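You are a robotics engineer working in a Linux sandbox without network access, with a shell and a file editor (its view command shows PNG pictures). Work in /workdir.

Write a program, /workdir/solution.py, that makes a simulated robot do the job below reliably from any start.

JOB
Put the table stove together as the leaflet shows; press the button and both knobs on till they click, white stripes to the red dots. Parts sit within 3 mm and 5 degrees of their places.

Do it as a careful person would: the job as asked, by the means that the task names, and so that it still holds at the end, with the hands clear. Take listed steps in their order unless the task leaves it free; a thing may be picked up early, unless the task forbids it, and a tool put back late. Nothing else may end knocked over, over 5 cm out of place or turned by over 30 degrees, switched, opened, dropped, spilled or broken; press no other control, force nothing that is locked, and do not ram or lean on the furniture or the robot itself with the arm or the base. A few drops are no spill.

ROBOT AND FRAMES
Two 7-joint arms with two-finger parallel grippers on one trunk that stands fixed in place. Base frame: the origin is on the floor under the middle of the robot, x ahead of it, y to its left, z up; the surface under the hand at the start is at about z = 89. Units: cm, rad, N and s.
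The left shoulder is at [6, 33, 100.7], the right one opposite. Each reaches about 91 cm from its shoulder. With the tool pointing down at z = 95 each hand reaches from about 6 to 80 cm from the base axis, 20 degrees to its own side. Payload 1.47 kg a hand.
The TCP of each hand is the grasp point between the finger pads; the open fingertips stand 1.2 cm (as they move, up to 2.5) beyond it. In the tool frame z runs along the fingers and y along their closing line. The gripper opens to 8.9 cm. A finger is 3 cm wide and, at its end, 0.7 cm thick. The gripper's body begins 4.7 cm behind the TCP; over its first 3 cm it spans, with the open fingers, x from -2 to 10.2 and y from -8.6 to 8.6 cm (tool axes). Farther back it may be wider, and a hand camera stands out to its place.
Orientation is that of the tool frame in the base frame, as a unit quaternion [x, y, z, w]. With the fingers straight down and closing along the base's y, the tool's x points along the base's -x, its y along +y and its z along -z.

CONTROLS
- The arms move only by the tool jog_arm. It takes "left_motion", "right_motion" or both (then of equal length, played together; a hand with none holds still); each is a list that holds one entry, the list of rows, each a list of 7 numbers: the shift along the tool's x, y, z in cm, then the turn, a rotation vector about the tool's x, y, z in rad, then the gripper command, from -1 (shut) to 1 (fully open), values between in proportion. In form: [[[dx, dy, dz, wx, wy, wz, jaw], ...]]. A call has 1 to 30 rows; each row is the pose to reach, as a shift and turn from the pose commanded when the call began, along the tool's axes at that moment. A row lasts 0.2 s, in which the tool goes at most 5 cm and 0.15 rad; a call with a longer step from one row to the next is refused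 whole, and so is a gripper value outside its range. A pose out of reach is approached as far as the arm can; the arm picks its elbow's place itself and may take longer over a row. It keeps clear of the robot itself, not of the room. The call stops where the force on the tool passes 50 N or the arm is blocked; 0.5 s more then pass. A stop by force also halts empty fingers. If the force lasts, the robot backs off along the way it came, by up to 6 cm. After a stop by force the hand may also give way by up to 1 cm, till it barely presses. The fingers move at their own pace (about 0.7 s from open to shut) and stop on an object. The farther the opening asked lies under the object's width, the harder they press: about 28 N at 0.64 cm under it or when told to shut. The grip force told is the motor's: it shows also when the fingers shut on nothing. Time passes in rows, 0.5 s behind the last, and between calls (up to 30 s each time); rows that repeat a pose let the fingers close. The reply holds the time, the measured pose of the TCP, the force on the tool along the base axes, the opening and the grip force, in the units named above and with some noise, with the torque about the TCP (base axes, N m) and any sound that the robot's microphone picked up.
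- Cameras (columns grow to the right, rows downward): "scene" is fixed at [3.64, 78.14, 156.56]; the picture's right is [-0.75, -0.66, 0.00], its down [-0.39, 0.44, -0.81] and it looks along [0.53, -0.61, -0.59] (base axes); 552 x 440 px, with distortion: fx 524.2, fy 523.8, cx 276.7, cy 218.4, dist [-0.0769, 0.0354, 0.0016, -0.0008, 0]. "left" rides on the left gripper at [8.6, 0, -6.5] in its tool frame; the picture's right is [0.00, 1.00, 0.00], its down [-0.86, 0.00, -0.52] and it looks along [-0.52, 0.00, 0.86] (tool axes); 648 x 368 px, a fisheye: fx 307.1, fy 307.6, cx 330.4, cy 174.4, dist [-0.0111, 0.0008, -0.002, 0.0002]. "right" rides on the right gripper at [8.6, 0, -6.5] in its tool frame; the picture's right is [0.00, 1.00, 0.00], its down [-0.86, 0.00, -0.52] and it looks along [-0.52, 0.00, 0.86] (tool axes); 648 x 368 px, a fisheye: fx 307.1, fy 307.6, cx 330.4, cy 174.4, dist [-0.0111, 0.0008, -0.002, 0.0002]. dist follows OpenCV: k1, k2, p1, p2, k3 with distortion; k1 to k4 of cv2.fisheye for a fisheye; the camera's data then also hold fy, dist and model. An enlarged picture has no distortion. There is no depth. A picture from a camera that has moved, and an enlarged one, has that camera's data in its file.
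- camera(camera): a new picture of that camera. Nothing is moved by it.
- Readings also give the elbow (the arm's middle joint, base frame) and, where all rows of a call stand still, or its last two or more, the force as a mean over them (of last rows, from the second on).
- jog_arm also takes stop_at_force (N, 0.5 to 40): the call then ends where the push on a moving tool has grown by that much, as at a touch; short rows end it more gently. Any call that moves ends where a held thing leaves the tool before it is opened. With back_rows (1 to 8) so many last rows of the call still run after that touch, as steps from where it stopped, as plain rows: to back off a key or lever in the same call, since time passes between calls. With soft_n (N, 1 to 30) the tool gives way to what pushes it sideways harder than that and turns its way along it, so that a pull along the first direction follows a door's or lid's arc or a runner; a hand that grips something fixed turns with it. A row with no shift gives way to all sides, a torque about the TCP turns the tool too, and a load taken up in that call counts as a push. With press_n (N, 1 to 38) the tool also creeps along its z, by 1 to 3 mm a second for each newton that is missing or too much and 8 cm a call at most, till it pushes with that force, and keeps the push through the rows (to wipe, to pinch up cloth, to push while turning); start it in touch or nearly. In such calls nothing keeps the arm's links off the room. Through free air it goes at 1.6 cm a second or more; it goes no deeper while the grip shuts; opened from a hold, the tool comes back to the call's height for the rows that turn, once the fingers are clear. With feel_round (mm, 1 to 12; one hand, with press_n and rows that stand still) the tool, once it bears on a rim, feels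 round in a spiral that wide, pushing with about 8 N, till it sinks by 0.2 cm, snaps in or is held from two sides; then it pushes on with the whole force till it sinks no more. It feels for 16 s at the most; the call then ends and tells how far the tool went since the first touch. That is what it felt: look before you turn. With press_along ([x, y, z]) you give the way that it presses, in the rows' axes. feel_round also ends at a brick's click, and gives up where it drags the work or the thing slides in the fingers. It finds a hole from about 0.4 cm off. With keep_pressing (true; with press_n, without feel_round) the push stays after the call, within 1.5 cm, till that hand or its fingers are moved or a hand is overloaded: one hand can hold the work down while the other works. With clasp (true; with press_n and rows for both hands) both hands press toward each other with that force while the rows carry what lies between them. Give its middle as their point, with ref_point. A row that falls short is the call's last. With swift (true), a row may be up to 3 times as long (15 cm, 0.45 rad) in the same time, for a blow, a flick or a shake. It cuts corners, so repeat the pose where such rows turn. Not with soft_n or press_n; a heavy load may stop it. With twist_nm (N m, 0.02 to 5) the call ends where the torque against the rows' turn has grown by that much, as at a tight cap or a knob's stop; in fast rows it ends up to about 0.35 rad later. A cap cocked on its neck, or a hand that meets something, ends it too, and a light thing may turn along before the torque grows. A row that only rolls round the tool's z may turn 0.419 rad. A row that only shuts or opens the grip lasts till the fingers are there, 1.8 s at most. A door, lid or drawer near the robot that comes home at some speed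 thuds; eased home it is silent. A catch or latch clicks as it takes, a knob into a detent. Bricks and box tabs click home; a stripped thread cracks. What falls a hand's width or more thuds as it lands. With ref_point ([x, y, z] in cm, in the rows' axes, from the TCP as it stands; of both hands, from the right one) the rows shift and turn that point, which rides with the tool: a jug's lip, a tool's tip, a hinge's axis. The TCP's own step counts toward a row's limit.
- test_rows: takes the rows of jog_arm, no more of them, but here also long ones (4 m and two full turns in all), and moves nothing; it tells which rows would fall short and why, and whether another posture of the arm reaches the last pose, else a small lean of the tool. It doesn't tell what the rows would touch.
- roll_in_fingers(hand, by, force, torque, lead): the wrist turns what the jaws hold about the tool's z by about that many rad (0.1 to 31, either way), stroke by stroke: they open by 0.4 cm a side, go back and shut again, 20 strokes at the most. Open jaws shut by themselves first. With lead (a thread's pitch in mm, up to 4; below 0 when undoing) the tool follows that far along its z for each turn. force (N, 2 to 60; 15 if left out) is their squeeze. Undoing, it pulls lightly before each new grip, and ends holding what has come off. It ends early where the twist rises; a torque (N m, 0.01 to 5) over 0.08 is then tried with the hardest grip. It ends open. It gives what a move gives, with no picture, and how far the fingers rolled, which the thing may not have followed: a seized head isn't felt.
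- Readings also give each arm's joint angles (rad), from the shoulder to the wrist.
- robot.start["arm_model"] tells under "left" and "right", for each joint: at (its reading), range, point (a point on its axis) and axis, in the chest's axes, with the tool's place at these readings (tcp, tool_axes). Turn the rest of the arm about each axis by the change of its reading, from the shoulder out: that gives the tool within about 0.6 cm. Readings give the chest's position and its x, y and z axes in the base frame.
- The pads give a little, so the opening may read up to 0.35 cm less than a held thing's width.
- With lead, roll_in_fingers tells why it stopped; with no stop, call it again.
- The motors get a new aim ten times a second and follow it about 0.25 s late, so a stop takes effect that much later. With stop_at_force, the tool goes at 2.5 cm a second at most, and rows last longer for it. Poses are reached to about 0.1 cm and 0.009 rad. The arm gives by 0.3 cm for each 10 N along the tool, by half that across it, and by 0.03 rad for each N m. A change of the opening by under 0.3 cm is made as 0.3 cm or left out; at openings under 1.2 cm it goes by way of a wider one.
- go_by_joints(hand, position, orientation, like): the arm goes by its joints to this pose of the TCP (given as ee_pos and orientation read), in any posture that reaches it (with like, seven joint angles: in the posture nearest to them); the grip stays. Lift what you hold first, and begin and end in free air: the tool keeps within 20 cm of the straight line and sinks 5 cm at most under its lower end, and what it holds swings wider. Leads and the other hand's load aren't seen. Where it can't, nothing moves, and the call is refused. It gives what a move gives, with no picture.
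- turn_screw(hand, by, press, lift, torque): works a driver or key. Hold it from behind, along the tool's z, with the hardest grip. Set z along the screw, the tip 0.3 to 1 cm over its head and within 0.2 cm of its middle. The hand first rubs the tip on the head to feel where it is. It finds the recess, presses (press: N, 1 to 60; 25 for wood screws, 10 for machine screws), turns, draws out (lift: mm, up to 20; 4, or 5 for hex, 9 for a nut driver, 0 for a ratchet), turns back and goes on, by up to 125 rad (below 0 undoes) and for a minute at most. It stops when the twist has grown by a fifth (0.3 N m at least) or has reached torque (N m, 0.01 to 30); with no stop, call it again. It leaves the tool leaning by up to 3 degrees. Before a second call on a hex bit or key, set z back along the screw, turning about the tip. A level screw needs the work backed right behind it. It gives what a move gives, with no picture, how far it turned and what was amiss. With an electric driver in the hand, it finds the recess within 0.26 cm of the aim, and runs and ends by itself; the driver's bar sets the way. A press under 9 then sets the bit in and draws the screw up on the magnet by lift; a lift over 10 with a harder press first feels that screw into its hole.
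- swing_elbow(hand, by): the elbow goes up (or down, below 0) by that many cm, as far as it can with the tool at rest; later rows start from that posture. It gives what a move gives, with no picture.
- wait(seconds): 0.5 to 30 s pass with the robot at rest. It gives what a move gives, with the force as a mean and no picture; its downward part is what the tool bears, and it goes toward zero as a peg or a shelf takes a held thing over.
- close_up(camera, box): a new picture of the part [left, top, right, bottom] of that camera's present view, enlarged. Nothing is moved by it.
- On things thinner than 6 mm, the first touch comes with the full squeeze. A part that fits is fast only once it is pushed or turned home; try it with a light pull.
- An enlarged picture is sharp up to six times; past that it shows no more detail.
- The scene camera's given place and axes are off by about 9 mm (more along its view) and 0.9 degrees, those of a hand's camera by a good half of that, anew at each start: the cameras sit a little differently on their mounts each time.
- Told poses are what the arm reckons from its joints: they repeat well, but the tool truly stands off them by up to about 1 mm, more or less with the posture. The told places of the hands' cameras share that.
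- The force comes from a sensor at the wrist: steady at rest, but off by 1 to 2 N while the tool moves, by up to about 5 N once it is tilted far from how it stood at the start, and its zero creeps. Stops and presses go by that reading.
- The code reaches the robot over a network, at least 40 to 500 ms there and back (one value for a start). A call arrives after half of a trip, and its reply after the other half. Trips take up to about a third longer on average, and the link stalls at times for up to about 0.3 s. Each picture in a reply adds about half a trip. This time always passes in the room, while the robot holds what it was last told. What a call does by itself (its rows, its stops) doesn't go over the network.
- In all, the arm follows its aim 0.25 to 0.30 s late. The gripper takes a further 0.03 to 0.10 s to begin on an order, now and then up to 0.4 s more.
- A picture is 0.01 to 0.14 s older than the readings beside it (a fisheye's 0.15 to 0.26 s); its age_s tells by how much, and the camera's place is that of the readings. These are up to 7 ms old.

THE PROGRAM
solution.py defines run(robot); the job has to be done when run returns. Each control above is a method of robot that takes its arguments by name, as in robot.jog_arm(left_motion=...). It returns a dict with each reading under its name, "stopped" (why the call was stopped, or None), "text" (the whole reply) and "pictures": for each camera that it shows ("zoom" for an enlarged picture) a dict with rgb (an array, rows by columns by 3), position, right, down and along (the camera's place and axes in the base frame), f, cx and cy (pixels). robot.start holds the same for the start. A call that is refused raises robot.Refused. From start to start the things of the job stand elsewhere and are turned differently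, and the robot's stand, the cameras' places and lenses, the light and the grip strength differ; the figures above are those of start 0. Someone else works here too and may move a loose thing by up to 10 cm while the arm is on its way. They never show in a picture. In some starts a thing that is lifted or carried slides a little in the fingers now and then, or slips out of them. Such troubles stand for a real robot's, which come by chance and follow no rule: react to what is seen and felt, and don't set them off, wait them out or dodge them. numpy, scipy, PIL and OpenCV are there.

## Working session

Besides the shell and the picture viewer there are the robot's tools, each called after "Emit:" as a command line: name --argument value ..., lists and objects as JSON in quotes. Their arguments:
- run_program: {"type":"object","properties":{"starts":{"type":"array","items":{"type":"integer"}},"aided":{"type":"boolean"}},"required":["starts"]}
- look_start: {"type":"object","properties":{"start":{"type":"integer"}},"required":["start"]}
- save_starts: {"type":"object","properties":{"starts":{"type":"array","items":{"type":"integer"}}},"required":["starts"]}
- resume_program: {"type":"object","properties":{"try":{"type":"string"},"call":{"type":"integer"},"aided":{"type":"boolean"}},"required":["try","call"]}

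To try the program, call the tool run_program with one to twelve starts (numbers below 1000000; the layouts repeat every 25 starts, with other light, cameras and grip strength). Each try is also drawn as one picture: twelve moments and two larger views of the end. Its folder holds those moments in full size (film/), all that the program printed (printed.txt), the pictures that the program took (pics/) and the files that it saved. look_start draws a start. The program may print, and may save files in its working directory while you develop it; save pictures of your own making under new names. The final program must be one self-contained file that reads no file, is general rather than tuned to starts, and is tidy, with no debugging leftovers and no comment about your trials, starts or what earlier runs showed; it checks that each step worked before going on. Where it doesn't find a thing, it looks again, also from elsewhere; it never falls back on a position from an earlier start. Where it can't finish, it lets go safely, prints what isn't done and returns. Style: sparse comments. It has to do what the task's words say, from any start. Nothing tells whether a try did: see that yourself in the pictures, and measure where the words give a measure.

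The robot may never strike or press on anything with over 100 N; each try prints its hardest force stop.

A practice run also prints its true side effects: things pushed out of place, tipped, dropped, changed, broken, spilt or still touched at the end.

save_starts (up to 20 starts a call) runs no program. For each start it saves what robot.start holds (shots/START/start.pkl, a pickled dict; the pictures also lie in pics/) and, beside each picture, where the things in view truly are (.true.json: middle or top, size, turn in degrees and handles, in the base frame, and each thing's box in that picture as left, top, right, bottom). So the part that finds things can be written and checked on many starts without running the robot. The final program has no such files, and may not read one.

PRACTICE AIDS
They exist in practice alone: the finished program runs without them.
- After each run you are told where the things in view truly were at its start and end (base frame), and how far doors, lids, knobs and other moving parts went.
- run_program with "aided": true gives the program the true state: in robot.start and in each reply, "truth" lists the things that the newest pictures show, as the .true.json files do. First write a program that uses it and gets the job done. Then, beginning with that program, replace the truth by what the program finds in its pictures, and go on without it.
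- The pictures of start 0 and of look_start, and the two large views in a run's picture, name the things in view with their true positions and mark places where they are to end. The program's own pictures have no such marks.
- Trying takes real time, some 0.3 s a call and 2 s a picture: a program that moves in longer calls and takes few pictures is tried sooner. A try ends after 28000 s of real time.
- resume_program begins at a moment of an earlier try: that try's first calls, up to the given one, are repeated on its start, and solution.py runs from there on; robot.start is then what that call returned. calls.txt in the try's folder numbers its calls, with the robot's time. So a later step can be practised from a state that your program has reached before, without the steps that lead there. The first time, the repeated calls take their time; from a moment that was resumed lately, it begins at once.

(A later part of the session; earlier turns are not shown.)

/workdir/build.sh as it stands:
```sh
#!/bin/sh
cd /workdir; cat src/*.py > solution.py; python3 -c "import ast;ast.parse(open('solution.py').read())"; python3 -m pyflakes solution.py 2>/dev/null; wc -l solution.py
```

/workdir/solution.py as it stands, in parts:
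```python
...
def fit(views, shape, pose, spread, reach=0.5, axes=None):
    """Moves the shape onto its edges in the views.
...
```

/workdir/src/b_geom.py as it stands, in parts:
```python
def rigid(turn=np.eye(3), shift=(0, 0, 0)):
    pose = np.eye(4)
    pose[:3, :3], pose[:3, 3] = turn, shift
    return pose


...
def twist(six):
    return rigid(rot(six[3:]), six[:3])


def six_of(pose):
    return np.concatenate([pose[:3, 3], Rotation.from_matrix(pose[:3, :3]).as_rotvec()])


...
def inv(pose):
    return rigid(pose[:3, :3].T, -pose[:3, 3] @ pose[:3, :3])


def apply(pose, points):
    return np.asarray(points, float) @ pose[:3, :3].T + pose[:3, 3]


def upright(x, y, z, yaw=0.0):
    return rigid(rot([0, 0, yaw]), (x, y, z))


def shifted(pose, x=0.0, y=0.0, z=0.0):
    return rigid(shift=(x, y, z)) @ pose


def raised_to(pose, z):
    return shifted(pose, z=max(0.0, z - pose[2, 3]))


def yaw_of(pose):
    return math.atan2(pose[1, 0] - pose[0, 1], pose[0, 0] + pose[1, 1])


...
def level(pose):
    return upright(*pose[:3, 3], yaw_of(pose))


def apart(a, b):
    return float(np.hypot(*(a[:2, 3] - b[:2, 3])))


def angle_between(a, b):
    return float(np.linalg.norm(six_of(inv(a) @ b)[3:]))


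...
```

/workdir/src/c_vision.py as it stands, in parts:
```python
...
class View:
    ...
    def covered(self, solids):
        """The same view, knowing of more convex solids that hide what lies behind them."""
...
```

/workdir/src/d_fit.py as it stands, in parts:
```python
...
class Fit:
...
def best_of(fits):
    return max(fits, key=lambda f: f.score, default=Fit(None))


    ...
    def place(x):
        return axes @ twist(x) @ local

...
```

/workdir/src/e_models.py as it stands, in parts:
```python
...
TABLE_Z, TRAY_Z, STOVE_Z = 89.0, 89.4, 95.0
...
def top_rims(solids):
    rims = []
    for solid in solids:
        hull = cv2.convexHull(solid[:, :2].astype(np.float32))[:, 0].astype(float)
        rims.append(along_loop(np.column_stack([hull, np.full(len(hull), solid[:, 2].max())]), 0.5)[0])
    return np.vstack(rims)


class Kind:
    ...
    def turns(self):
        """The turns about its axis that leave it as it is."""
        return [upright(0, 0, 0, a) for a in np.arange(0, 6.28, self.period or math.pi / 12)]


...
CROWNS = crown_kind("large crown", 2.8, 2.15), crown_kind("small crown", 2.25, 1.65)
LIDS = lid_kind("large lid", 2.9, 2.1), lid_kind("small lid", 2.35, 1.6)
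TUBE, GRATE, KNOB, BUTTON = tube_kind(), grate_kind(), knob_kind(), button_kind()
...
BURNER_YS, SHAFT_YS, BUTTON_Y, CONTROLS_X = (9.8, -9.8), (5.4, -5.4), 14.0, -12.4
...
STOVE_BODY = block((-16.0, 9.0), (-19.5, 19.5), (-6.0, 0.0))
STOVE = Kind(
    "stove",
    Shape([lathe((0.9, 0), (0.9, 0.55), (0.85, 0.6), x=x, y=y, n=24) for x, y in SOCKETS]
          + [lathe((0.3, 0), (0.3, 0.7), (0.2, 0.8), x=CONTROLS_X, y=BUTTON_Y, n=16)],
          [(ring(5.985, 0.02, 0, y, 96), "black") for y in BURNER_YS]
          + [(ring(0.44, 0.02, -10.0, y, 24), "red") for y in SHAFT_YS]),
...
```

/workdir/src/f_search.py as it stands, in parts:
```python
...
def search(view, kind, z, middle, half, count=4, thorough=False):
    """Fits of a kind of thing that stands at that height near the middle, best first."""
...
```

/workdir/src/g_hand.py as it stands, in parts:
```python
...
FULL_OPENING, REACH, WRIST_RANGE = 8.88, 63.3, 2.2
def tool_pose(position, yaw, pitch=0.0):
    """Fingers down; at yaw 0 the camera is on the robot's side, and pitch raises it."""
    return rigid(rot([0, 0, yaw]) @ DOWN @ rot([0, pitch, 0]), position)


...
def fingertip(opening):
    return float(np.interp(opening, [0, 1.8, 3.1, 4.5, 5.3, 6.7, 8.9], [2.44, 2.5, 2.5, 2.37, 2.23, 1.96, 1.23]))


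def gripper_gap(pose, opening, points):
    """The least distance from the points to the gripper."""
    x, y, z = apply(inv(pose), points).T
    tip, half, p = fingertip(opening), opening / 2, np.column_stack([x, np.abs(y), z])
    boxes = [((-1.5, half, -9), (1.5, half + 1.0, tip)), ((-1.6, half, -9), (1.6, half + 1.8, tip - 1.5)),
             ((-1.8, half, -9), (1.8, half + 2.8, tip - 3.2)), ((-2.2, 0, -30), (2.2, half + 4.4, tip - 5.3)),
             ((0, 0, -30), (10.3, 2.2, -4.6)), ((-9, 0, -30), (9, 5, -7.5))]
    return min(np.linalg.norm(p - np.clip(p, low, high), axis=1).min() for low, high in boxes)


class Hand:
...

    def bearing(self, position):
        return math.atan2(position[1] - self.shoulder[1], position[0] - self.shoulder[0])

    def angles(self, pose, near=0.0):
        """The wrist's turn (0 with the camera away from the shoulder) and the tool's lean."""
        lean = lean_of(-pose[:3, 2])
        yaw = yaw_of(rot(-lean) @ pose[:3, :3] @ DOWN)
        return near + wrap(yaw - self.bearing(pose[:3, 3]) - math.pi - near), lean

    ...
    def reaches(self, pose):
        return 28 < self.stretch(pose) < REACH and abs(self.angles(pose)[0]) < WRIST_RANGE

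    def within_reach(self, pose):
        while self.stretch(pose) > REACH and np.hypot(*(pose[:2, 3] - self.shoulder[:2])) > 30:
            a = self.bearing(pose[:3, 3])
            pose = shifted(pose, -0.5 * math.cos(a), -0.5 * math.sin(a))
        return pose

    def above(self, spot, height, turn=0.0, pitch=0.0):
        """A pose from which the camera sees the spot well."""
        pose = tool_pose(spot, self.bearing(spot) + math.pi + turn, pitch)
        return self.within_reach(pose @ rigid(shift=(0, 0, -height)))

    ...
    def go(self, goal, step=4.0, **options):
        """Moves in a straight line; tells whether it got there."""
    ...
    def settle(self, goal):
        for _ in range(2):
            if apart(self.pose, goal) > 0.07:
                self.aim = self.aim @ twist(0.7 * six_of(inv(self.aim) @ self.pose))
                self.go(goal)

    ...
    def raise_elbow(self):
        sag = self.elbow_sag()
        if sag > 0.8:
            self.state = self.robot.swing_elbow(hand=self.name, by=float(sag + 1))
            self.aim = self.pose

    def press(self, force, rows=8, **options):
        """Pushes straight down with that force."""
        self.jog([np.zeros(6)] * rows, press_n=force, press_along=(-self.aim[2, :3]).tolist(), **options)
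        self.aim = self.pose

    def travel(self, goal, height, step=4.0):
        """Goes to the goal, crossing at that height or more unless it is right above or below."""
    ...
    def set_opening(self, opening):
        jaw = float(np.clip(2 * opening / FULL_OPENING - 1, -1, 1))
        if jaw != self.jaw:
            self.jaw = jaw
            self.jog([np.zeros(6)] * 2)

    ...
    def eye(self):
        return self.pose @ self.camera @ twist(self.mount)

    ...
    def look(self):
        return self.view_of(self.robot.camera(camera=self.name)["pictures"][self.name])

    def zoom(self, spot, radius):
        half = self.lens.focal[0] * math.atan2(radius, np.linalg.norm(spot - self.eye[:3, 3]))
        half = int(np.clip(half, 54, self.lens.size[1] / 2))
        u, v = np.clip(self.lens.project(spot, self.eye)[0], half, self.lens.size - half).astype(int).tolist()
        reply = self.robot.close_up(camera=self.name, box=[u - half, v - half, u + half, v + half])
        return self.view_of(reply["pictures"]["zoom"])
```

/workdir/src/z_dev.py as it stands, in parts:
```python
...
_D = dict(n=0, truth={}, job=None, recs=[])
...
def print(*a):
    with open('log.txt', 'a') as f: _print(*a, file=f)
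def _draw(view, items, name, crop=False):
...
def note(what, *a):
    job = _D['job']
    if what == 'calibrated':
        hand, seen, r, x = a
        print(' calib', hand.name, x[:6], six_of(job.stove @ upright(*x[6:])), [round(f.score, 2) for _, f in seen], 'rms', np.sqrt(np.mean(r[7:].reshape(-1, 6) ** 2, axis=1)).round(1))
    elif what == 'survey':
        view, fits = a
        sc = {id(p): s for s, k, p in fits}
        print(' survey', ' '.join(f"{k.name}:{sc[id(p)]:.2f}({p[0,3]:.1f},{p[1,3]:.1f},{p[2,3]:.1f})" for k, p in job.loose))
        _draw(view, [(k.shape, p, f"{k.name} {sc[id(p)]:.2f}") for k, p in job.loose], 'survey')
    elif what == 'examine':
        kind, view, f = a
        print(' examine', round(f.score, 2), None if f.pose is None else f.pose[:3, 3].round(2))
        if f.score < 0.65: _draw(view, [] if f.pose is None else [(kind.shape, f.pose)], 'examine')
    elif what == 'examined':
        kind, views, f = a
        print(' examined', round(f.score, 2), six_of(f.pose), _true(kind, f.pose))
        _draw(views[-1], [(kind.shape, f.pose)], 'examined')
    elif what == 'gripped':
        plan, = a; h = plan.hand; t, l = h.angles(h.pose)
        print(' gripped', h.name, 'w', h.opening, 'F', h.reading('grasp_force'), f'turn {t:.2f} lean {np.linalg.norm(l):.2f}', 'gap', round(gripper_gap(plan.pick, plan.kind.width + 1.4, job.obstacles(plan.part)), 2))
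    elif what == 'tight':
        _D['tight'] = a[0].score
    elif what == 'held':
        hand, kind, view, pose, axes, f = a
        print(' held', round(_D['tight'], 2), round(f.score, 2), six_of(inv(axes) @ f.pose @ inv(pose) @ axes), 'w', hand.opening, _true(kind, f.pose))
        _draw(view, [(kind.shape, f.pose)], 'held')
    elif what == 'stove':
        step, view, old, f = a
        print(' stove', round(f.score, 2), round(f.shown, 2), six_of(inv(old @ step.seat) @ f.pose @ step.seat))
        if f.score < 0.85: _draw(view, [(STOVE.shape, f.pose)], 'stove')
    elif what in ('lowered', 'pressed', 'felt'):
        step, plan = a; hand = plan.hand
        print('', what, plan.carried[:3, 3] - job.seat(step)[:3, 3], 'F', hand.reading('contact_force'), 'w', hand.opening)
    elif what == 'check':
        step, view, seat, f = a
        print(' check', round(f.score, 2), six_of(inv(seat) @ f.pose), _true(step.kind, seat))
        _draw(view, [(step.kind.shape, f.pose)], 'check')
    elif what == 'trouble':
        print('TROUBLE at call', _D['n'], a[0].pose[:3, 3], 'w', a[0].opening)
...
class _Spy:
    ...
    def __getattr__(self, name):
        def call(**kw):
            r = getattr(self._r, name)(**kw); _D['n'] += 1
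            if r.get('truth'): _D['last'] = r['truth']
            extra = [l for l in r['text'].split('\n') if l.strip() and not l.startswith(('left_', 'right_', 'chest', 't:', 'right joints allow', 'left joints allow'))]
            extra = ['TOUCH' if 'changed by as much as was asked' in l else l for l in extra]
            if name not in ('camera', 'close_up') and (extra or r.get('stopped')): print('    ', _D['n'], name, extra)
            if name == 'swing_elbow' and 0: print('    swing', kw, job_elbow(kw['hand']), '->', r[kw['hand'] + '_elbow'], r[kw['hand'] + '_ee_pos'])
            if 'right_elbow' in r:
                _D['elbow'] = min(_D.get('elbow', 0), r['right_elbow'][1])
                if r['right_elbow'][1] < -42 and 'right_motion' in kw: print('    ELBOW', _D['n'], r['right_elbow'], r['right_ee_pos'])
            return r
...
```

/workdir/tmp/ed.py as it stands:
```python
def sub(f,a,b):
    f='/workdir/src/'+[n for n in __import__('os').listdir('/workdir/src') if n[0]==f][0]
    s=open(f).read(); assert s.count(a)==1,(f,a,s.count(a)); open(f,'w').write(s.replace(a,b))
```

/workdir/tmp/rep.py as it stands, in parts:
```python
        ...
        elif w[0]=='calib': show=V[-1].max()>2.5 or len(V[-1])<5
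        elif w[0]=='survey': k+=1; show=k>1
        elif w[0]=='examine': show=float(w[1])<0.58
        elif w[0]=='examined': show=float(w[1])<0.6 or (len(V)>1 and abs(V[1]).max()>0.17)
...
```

```bash
cd /workdir/tmp && cp -r ../src ../src_v1 && python3 - <<'E'
from ed import sub
sub('g','''def gripper_gap(pose, opening, points):
    """The least distance from the points to the gripper."""''','''def gripper_gaps(pose, opening, points):
    """The distance from each point to the gripper."""''')
sub('g','''    return min(np.linalg.norm(p - np.clip(p, low, high), axis=1).min() for low, high in boxes)''',
'''    return np.min([np.linalg.norm(p - np.clip(p, low, high), axis=1) for low, high in boxes], axis=0)''')
sub('g','''    def above(self, spot, height, turn=0.0, pitch=0.0):
        """A pose from which the camera sees the spot well."""
        pose = tool_pose(spot, self.bearing(spot) + math.pi + turn, pitch)
        return self.within_reach(pose @ rigid(shift=(0, 0, -height)))''','''    def above(self, spot, height, turn=0.0, pitch=0.0, back=0.0):
        """A pose from which the camera sees the spot well."""
        pose = tool_pose(spot, self.bearing(spot) + math.pi + turn, pitch)
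        return self.within_reach(pose @ rigid(shift=(back, 0, -height)))''')
sub('g','''    def bearing(self, position):''','''    def holds(self, kind):
        return self.jaw == -1 and -0.5 < self.opening - kind.width < 0.25

    def bearing(self, position):''')
sub('z',"round(gripper_gap(plan.pick, plan.kind.width + 1.4, job.obstacles(plan.part)), 2)","round(gripper_gaps(plan.pick, plan.kind.width + 1.4, np.vstack(job.obstacles(plan.part))).min(), 2)")
sub('z','''        sc = {id(p): s for s, k, p in fits}
        print(' survey', ' '.join(f"{k.name}:{sc[id(p)]:.2f}({p[0,3]:.1f},{p[1,3]:.1f},{p[2,3]:.1f})" for k, p in job.loose))
        _draw(view, [(k.shape, p, f"{k.name} {sc[id(p)]:.2f}") for k, p in job.loose], 'survey')
''','''        kind = job.todo[0].kind
        print(' survey', ' '.join(f"{f.score:.2f}({f.pose[0,3]:.1f},{f.pose[1,3]:.1f},{f.pose[2,3]:.1f})" for f in fits if f.score > 0.45))
        _draw(view, [(k.shape, p, k.name) for k, p in job.loose if k is not kind] + [(kind.shape, f.pose, f"{f.score:.2f}") for f in fits if f.score > 0.45], 'survey')
''')
sub('z',"""            extra = ['TOUCH' if""","""            extra = [l for l in extra if not l.startswith('stops so far')]
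            extra = ['TOUCH' if""")
sub('z',"""                _D['elbow'] = min(_D.get('elbow', 0), r['right_elbow'][1])
                if r['right_elbow'][1] < -42 and 'right_motion' in kw:""","""                wall = min(_D['job'].stove[1, 3], 13) - 65
                _D['elbow'] = min(_D.get('elbow', 99), round(r['right_elbow'][1] - wall, 1))
                if r['right_elbow'][1] - wall < 11 and 'right_motion' in kw:""")
E
cat > ../src/h_job.py <<'E'


# ---------------------------------------------------------------- the job


class Trouble(Exception):
    pass


class Step:
    """A part's place in the stove's axes, how high over it the part enters, and whether it clicks on."""

    def __init__(self, kind, side, place, entry=0.0, clicks=False):
        self.kind, self.side, self.seat, self.entry, self.clicks = kind, side, upright(*place), entry, clicks
        self.name = f"{kind.name} on the {'left' if place[1] > 0 else 'right'}"


def leaflet_steps():
    burners = list(zip((1, -1), BURNER_YS, CROWNS, LIDS))
    return ([Step(TUBE, side, (0, y, 0), 1.2) for side, y, _, _ in burners]
            + [Step(crown, side, (0, y, 0), 1.2) for side, y, crown, _ in burners]
            + [Step(lid, side, (0, y, 2.4), 0.6) for side, y, _, lid in burners]
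            + [Step(GRATE, side, (0, y, 0), 0.6) for side, y, _, _ in burners]
            + [Step(KNOB, side, (CONTROLS_X, y, 0), 0.8, clicks=True) for side, y in zip((1, -1), SHAFT_YS)]
            + [Step(BUTTON, -1, (CONTROLS_X, BUTTON_Y, 0), 0.8, clicks=True)])


def grips(kind, pitch):
    """Poses of the tool in the part's axes; a leaning hand takes it near the pads' low corner."""
    slide = min(0.6, 2 * pitch)
    edge = (-kind.offset, 0, kind.tip + (1.5 - slide) * math.tan(pitch))
    grip = tool_pose(edge, math.pi, pitch) @ rigid(shift=(slide, 0, -fingertip(kind.width)))
    return [grip, upright(0, 0, 0, math.pi) @ grip] if kind is KNOB else [grip]


def over_stove(pose):
    return bool(np.all((pose[:2, 3] > STOVE_BODY[:, :2].min(0)) & (pose[:2, 3] < STOVE_BODY[:, :2].max(0))))


def clicked(hand):
    return "snap" in hand.heard or "click" in hand.heard


class Plan:
    """Which hand takes a part, how, where the part lies, and which way round it goes on its seat."""

    def __init__(self, step, hand, grip, part, turn):
        self.step, self.kind, self.hand, self.grip, self.part, self.turn = step, step.kind, hand, grip, part, turn
        self.held = None

    @property
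    def pick(self):
        return self.part @ self.grip

    @property
    def carried(self):
        return self.hand.eye @ self.held

    def tool_for(self, pose):
        return pose @ inv(self.carried) @ self.hand.pose


class Job:
    # Where to look for parts: spots in the stove's axes, as on its left side, and the wrist's turn.
    # At a turn below 0 the camera faces away from the window, whose glare greys the black parts.
    LOOKOUTS = (-5, 33.5, -1.5), (-12, 33.5, 0.0), (-19, 12, -1.5), (-3, 8, -1.5), (-5, 33.5, 1.5), (-3, 8, 0.8)
    # Views of the stove that calibrate a hand's camera: spot, height, wrist's turn, pitch.
    CALIBRATION = ((-5, 6, 15, -1.8, 0.0), (-5, 8, 9, -0.7, 0.35), (-3, 9, 7, 0.0, 0.2),
                   (-7, 5, 13, 0.5, -0.1), (-4, 7, 12, 1.8, 0.15))
    # A free spot on the stove's top that both hands reach.
    RELAY = -12.0, -13.5, 0.0
    # Ways in which a part may have moved in the fingers: across, along, and tipping.
    SLIDES = (0, 0, 0), (0, -0.1, 0.1), (0, -0.4, 0), (0.4, 0, 0), (-0.4, 0, 0)

    def __init__(self, robot):
        self.hands = {hand.side: hand for hand in (Hand(robot, "left"), Hand(robot, "right"))}
        self.busy, self.stove = self.hands[1], upright(60, 0, STOVE_Z)
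        self.todo, self.done, self.doubtful = leaflet_steps(), [], []
        self.loose, self.failed_grips, self.last_seen = [], [], None

    # -- the room

    @property
    def top(self):
        return self.stove[2, 3]

    @property
    def free_height(self):
        return self.top + GRATE.height + 4.5

    def carry_height(self):
        return self.top + 1.2 + max([1.2] + [s.seat[2, 3] + s.kind.height for s in self.done])

    def seat(self, step):
        return self.stove @ step.seat

    def body(self):
        return [apply(self.stove, STOVE_BODY)]

    def mounted(self):
        return [solid for step in self.done for solid in step.kind.shape.placed(self.seat(step))]

    def obstacles(self, beside):
        """The upper rims of all that stands around, but for what is at that pose."""
        things = [(step.kind, self.seat(step)) for step in self.done] + self.loose
        return ([apply(self.stove, top_rims([STOVE_BODY]))]
                + [apply(pose, kind.rims) for kind, pose in things if 1.5 < apart(pose, beside) < 25])

    def move(self, hand, goal, height=None, step=4.0):
        if not hand.travel(goal, self.free_height if height is None else height, step):
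            raise Trouble(f"the {hand.name} hand stopped short: {hand.state['stopped'] or 'out of reach'}")
        if goal[2, 3] > self.free_height - 0.5 and hand.jaw > -1:
            hand.raise_elbow()

    def rest(self, hand):
        return tool_pose((46, self.stove[1, 3] + 40 * hand.side, self.top + 17), hand.side * 2.6)

    def use(self, hand, where):
        """Clears the other hand out of the way of work at that pose."""
        other, self.busy = self.hands[-hand.side], hand
        rest, back = self.rest(other), tool_pose((27, 33 * other.side, self.top + 27), other.side * 2.6)
        if apart(other.aim, back) > 3:
            if apart(other.aim, rest) > 3:
                self.move(other, rest)
            if apart(where, rest) < 25:
                if apart(hand.aim, rest) < 32:
                    self.move(hand, self.rest(hand))
                self.move(other, back)
        return hand

    # -- the stove and the cameras

    def find_stove(self, views):
        def best_in(views):
            return best_of([f for view in views for f in search(view, STOVE, STOVE_Z, (60, 0), (25, 32), 3)
                            if f.shown > 0.5])

        found = best_in(views)
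        for side, y, turn in ((1, 12, -1.5), (-1, -8, 1.5), (1, 5, 0), (-1, -5, 0)):
            if found.score < 0.8:
                hand = self.use(self.hands[side], self.stove)
                self.move(hand, hand.above((55, y, STOVE_Z), 20, turn))
                found = best_of([found, best_in([hand.look()])])
        if found.score < 0.65:
            raise Trouble("the stove was not found")
        self.stove = upright(*found.pose[:2, 3], STOVE_Z, yaw_of(found.pose))

    def calibrate(self, hand):
        """Finds how the camera sits on the hand, and where the stove is, from several views of it."""
        seen = []
        for x, y, height, turn, pitch in self.CALIBRATION:
            spot = apply(self.stove, (x, hand.side * y, 0))
            self.move(self.use(hand, self.stove), hand.above(spot, height, hand.side * turn, pitch))
            view = hand.zoom(spot, 12)
            found = best_of([fit([view], STOVE.shape, f.pose, [1, 1, 1, 0.05, 0.05, 0.05], reach=0.4)
                             for f in search(view, STOVE, self.top, self.stove[:2, 3], (3, 3), 2)])
            if found.score > 0.7:
                seen.append((view, found))
        if len(seen) < 4:
            raise Trouble(f"the {hand.name} camera does not see the stove well")

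        def misfit(x):
            stove = self.stove @ upright(*x[6:])
            gaps = [x[:6] / [1, 1, 1, 0.02, 0.02, 0.02], [(stove[2, 3] - STOVE_Z) / 0.05]]
            for view, found in seen:
                lever = np.eye(6)
                lever[:3, 3:] = np.cross(np.eye(3), apply(inv(found.pose), view.eye))
                cov = found.cov + lever @ np.diag([0.03 ** 2] * 3 + [0.001 ** 2] * 3) @ lever.T
                gap = six_of(inv(found.pose) @ view.pose @ inv(view.told @ twist(x[:6])) @ stove)
                gaps.append(np.linalg.solve(np.linalg.cholesky(cov), gap))
            return np.concatenate(gaps)

        x = least_squares(misfit, np.zeros(10), loss="soft_l1", f_scale=2.0).x
        note("calibrated", hand, seen, misfit(x), x)
        if np.sqrt(np.mean(misfit(x) ** 2)) > 4:
            raise Trouble(f"the views of the {hand.name} camera do not agree")
        hand.mount, self.stove = x[:6], self.stove @ upright(*x[6:])

    def prepare(self):
        for views in ([hand.lens for hand in self.hands.values()], [], []):
            try:
                self.find_stove(views)
                for side in (-1, 1):
                    self.calibrate(self.hands[side])
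                return
            except Trouble as trouble:
                print(trouble)
        raise Trouble("the stove could not be measured")

    def sight_stove(self, plan):
        """Takes the stove's place anew, as this hand's camera sees it from over the seat."""
        seat = self.seat(plan.step)
        covers = self.mounted() + plan.kind.shape.placed(plan.carried)
        view = plan.hand.zoom(seat[:3, 3], 12).covered(covers)
        found = fit([view], STOVE.shape, self.stove, [0.15, 0.15, 0.05, 0.002, 0.002, 0.005], 0.4, seat)
        note("stove", plan.step, view, self.stove, found)
        if found.score > 0.7:
            self.stove = level(found.pose @ plan.step.seat) @ inv(plan.step.seat)
            return True
        found = best_of(search(plan.hand.look().covered(covers), STOVE, self.top, self.stove[:2, 3], (11, 11), 3))
        if found.score < 0.7:
            raise Trouble("the stove is not where it was")
        self.stove = upright(*found.pose[:2, 3], self.top, yaw_of(found.pose))
        return False

    # -- finding and taking a part

    def lookouts(self, step):
        spots = [(x, side * y, turn) for side in (step.side, -step.side) for x, y, turn in self.LOOKOUTS]
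        if self.last_seen is not None:
            spots.insert(0, (*(inv(self.stove) @ self.last_seen)[:2, 3], -1.5))
        return spots

    def survey(self, step, x, y, turn):
        """Looks round a spot, notes the loose parts there, and gives the fits of the step's part."""
        spot = self.stove @ upright(x, y, TRAY_Z - STOVE_Z)
        hand = self.use(self.hands[1 if y > 0 else -1], spot)
        self.move(hand, hand.above(spot[:3, 3], 23 if abs(y) > 20 else 26, turn, back=6.5 * bool(turn)))
        view, fits = hand.look(), []
        for kind in dict.fromkeys(s.kind for s in self.todo):
            for found in search(view.covered(self.body()), kind, spot[2, 3] - 0.1, spot[:2, 3] + (5, 0), (30, 25)):
                local = inv(self.stove) @ found.pose
                # The leaflet, with its drawings of the parts, stands behind the stove.
                if not over_stove(local) and (kind is GRATE or local[0, 3] < 15):
                    fits += [found] * (kind is step.kind)
                    self.loose += [(kind, found.pose)] * (found.score > 0.6)
        if abs(y) < 26:
            view, middle = view.covered(self.mounted()), apply(self.stove, (-3.5, 0, 0))
            fits += [f for z in {0, step.seat[2, 3]} for f in search(view, step.kind, self.top + z, middle, (14, 20), 6)
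                     if all(apart(f.pose, self.seat(s)) > 2 for s in self.done if s.kind is step.kind)]
        note("survey", view, fits)
        return sorted(fits, key=lambda f: -f.score)

    def best_turn(self, hand, kind, pose, grip, height):
        """The best way round to hold the part at that pose: its cost and the turn."""
        rims, best = self.obstacles(pose), (math.inf, None)
        points, firsts = np.vstack(rims), np.cumsum([0] + [len(rim) for rim in rims[:-1]])
        for turn in kind.turns():
            tool = pose @ turn @ grip
            if hand.reaches(tool) and hand.reaches(raised_to(tool, height)):
                gaps = np.minimum.reduceat(gripper_gaps(tool, kind.width + 1.4, points), firsts)
                cost = 0.15 * abs(hand.angles(tool)[0]) + np.sum(3 * np.maximum(0, 1.3 - gaps) ** 2 + 5 * (gaps < 0.15))
                cost += sum(2 * (tool[:3, 1] @ g[:3, 1]) ** 6 for g in self.failed_grips if apart(g, tool) < 3)
                if apart(hand.aim, tool) < 6:
                    cost += 0.3 * angle_between(hand.aim, tool)
                best = min(best, (cost, turn), key=lambda b: b[0])
        return best

    def plan(self, step, pose, hands):
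        kind, best = step.kind, (math.inf, None)
        for hand in hands:
            across = apart(pose, self.rest(self.hands[-hand.side])) < 25
            for pitch in np.arange(0, kind.lean + 0.01, 0.05):
                own = 3 * pitch + 0.3 * (hand is not self.busy) + 1.5 * across
                for grip in grips(kind, pitch) if own < best[0] else ():
                    height = max(self.free_height, self.carry_height() + grip[2, 3])
                    (cost, turn), (more, seat_turn) = (self.best_turn(hand, kind, at, grip, height)
                                                       for at in (pose, self.seat(step)))
                    if own + cost + more < best[0]:
                        best = own + cost + more, Plan(step, hand, grip, pose @ turn, seat_turn)
        return best[1]

    def examine(self, step, pose):
        """Looks closely at a part, from above it and from where it will be taken. Gives a plan or None."""
        kind, views = step.kind, []
        goals = [step] + [Step(kind, -1, self.RELAY)] * (kind is not GRATE)

        def plan_for(hands):
            return next(filter(None, (self.plan(goal, pose, hands) for goal in goals)), None)

        plan = plan_for(self.hands.values())
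        for near in (False, True):
            if plan is None:
                return None
            hand = self.use(plan.hand, pose)
            if near:
                hand.set_opening(kind.width + 1.4)
                self.move(hand, shifted(plan.pick, z=kind.height - kind.tip + 2.5), self.passing_height(plan))
            else:
                back = plan.pick[:2, 0] * -4.5
                goal = raised_to(shifted(plan.pick, *back, 6 + kind.radius), self.free_height)
                self.move(hand, hand.within_reach(goal))
            view = hand.zoom(apply(pose, kind.shape.middle), kind.radius + 2.0)
            views.append(view.covered(self.mounted() if over_stove(inv(self.stove) @ pose) else self.body()))
            found = best_of(search(views[-1], kind, pose[2, 3], pose[:2, 3], (2, 2), 2, thorough=True))
            note("examine", kind, views[-1], found)
            if found.score < 0.48 or apart(found.pose, pose) > (0.6 if near else 3):
                self.failed_grips.append(plan.pick)
                return None
            if near:
                tilt = 0.03 if kind is GRATE else 0
                found = fit(views, kind.shape, found.pose, [0.3, 0.3, 0.3, tilt, tilt, 0.1 * bool(kind.period)], 0.25)
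                note("examined", kind, views, found)
            pose = found.pose
            plan = plan_for([hand])
        return plan

    def passing_height(self, plan):
        """How high the hand has to be to turn over the part."""
        return plan.pick[2, 3] + 6 if abs((inv(self.stove) @ plan.part)[1, 3]) > 24 else self.free_height

    def seek(self, step):
        self.loose, tried = [], []
        for least in (0.7, 0.45):
            for lookout in self.lookouts(step):
                for _ in range(3):
                    poses = [f.pose for f in self.survey(step, *lookout)
                             if f.score > least and sum(apart(f.pose, p) < 2 for p in tried) < 2]
                    if not poses:
                        break
                    plan = self.examine(step, poses[0])
                    if plan:
                        return plan
                    tried.append(poses[0])
                    self.clear(self.busy)
        return None

    def take(self, plan):
        hand, kind = plan.hand, plan.kind
        self.last_seen = plan.part
        self.move(hand, shifted(plan.pick, z=kind.height - kind.tip + 0.7), self.passing_height(plan))
        if not hand.go(plan.pick, 0.4, stop_at_force=5) and hand.pose[2, 3] > plan.pick[2, 3] + 0.2:
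            self.failed_grips.append(plan.pick)
            raise Trouble("the fingers met something")
        hand.set_opening(0)
        note("gripped", plan)
        if not hand.holds(kind):
            self.failed_grips.append(plan.pick)
            raise Trouble(f"the grip is {hand.opening:.1f} cm wide")
        plan.held = inv(hand.eye) @ plan.part

    def clear(self, hand):
        """Lifts the empty hand away and opens it."""
        hand.go(hand.within_reach(raised_to(hand.aim, self.free_height)))
        hand.set_opening(FULL_OPENING)

    # -- setting it in place

    def see_held(self, plan):
        """Finds how the part sits in the fingers now."""
        hand, kind = plan.hand, plan.kind
        if not hand.holds(kind):
            raise Trouble("the part slipped")
        view = hand.zoom(apply(plan.carried, kind.shape.middle), kind.radius + 1.0)
        pose, yaw = plan.carried, 0.02 * bool(kind.period)
        axes = pose @ upright(-kind.offset, 0, kind.tip + 0.7)
        found = fit([view], kind.shape, pose, [0.1, 0.1, 0.03, 0.01, 0.02, yaw], 0.15, axes)
        found.score += 0.08
        note("tight", found)
        if found.score < 0.9:
            starts = [axes @ twist([x, 0, z, 0, pitch, 0]) for x, z, pitch in self.SLIDES]
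            found = best_of([found] + [fit([view], kind.shape, start @ inv(axes) @ pose,
                                           [0.3, 0.1, 0.3, 0.01, 0.1, yaw], 0.35, start) for start in starts])
        note("held", hand, kind, view, pose, axes, found)
        if found.score < 0.4:
            raise Trouble("the part is not seen in the fingers")
        plan.held = inv(view.pose) @ found.pose

    def over_seat(self, plan, rise):
        return plan.tool_for(shifted(self.seat(plan.step) @ plan.turn, z=rise))

    def height_of(self, plan):
        return plan.carried[2, 3] - self.seat(plan.step)[2, 3]

    def carry(self, plan):
        hand = plan.hand
        height = self.carry_height() + hand.pose[2, 3] - plan.part[2, 3]
        self.move(hand, raised_to(hand.aim, height), step=2.5)
        self.see_held(plan)
        lifted = plan.tool_for(raised_to(level(plan.carried), self.carry_height()))
        goal = self.over_seat(plan, plan.step.entry + 1.2)
        if lifted[0, 3] > goal[0, 3] + 3:
            self.move(hand, shifted(lifted, x=goal[0, 3] - lifted[0, 3]), height, 2.5)
        self.move(hand, goal, lifted[2, 3], 2.5)

    def align(self, plan):
        hand = plan.hand
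        for _ in range(5):
            self.see_held(plan)
            steady = self.sight_stove(plan)
            goal = self.over_seat(plan, plan.step.entry + 1.2)
            if steady and apart(goal, hand.pose) < 0.4 and angle_between(goal, hand.pose) < 0.04:
                return
            self.move(hand, goal, self.carry_height() + plan.grip[2, 3], 2.5)
        raise Trouble("the part does not keep still in the fingers")

    def lower(self, plan):
        """Lowers the part into its seat and presses it home; tells whether it got there."""
        hand, step = plan.hand, plan.step
        entry, home = self.over_seat(plan, step.entry + 0.35), self.over_seat(plan, -0.15)
        hand.heard = ""
        hand.go(entry, 0.5)
        hand.settle(entry)
        hand.go(home, 0.15, stop_at_force=6)
        note("lowered", step, plan)
        if self.height_of(plan) > 0.3 and hand.holds(plan.kind):
            hand.press(12, feel_round=3)
            note("felt", step, plan)
        if not hand.holds(plan.kind):
            raise Trouble("the part slipped")
        for force in (15, 28, 36) if step.clicks and self.height_of(plan) < 0.5 else ():
            if not clicked(hand):
                hand.press(force)
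                note("pressed", step, plan)
        return clicked(hand) if step.clicks else self.height_of(plan) < 0.3

    def insert(self, plan):
        hand = plan.hand
        for _ in range(3):
            self.align(plan)
            if self.lower(plan):
                return
            # A light pull: a part that stays down is fast, though no click was heard.
            hand.go(hand.aim, 0.5)
            hand.go(shifted(hand.aim, z=1.0), 0.08, stop_at_force=5)
            note("pulled", plan.step, plan)
            if plan.step.clicks and self.height_of(plan) < 0.35:
                return
            self.move(hand, self.over_seat(plan, plan.step.entry + 1.2), step=1.0)
        raise Trouble("the part does not go in")

    def let_go(self, plan):
        hand, kind = plan.hand, plan.kind
        hand.set_opening(max(kind.width + 1.4, hand.opening + 0.8))
        hand.go(shifted(hand.aim, z=kind.height - kind.tip + 2.5), 1.0)

    def abandon(self, plan):
        """Takes a part that is still in the fingers back to where it lay, and lets go."""
        hand = plan.hand
        if plan.held is not None and hand.opening > 0.3:
            hand.travel(shifted(plan.tool_for(plan.part), z=2), self.carry_height() + plan.grip[2, 3] + 1, 2.5)
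            hand.go(shifted(hand.aim, z=-2.6), 0.3, stop_at_force=4)
        if plan.held is not None:
            self.last_seen = plan.carried
        self.let_go(plan)
        self.clear(hand)

    def in_place(self, plan):
        """Whether the part is seen on its seat, from where the hand let go or else from above."""
        hand, kind, seat = plan.hand, plan.kind, self.seat(plan.step)
        hand.set_opening(FULL_OPENING)
        for turn in (None, -1.5, 0.5):
            if turn is not None:
                self.move(hand, hand.above(seat[:3, 3], 12, turn))
            view = hand.zoom(apply(seat, kind.shape.middle), kind.radius + 1.5)
            found = fit([view], kind.shape, seat, [0.1, 0.1, 0.1, 0.03, 0.03, 0.1 * bool(kind.period)], 0.3)
            note("check", plan.step, view, seat, found)
            off = six_of(inv(seat) @ found.pose)
            if found.score > 0.45 and np.linalg.norm(off[:3]) < 0.3 and np.linalg.norm(off[3:]) < math.radians(5):
                return True
        return False

    def do(self, step):
        self.failed_grips, self.last_seen, placed = [], None, False
        for _ in range(7):
            plan = None
            try:
                plan = self.seek(step)
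                if plan is None:
                    break
                placed = False
                self.take(plan)
                self.carry(plan)
                self.insert(plan)
                self.let_go(plan)
                self.last_seen, plan.held, placed = self.seat(plan.step), None, plan.step is step
                if placed and self.in_place(plan):
                    return
                if placed and step.clicks:
                    break
            except Trouble as trouble:
                print(f"{step.name}: {trouble}")
                note("trouble", self.busy)
                if plan is not None:
                    self.abandon(plan)
                self.clear(self.busy)
        if not placed:
            raise Trouble(f"the {step.name} could not be put on")
        self.doubtful.append(step)

    def assemble(self):
        self.prepare()
        while self.todo:
            note("step", self.todo[0])
            self.do(self.todo[0])
            self.done.append(self.todo.pop(0))

    def withdraw(self):
        self.clear(self.busy)
        self.busy.travel(self.rest(self.busy), self.free_height)


def run(robot):
    job = Job(robot)
    for stage in (job.assemble, job.withdraw):
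        try:
            stage()
        except (Trouble, robot.Refused) as trouble:
            print(f"Stopped: {trouble}")
    for step in job.doubtful:
        print(f"Put on, but not seen in its place: {step.name}")
    print("Not done: " + ", ".join(step.name for step in job.todo) if job.todo else "All parts are on.")
E
sed -i "s/elif what in ('lowered', 'pressed', 'felt'):/elif what in ('lowered', 'pressed', 'felt', 'pulled'):/" ../src/z_dev.py
sed -i "s/elif w\[0\]=='survey': k+=1; show=k>1/elif w[0]=='survey': k+=1; show=k>1\n        elif l=='All parts are on.': show=False/; s/float(w\[1\])<0.58/float(w[1])<0.55/" rep.py; cd ..; ./build.sh
```

```text
1281 solution.py
```

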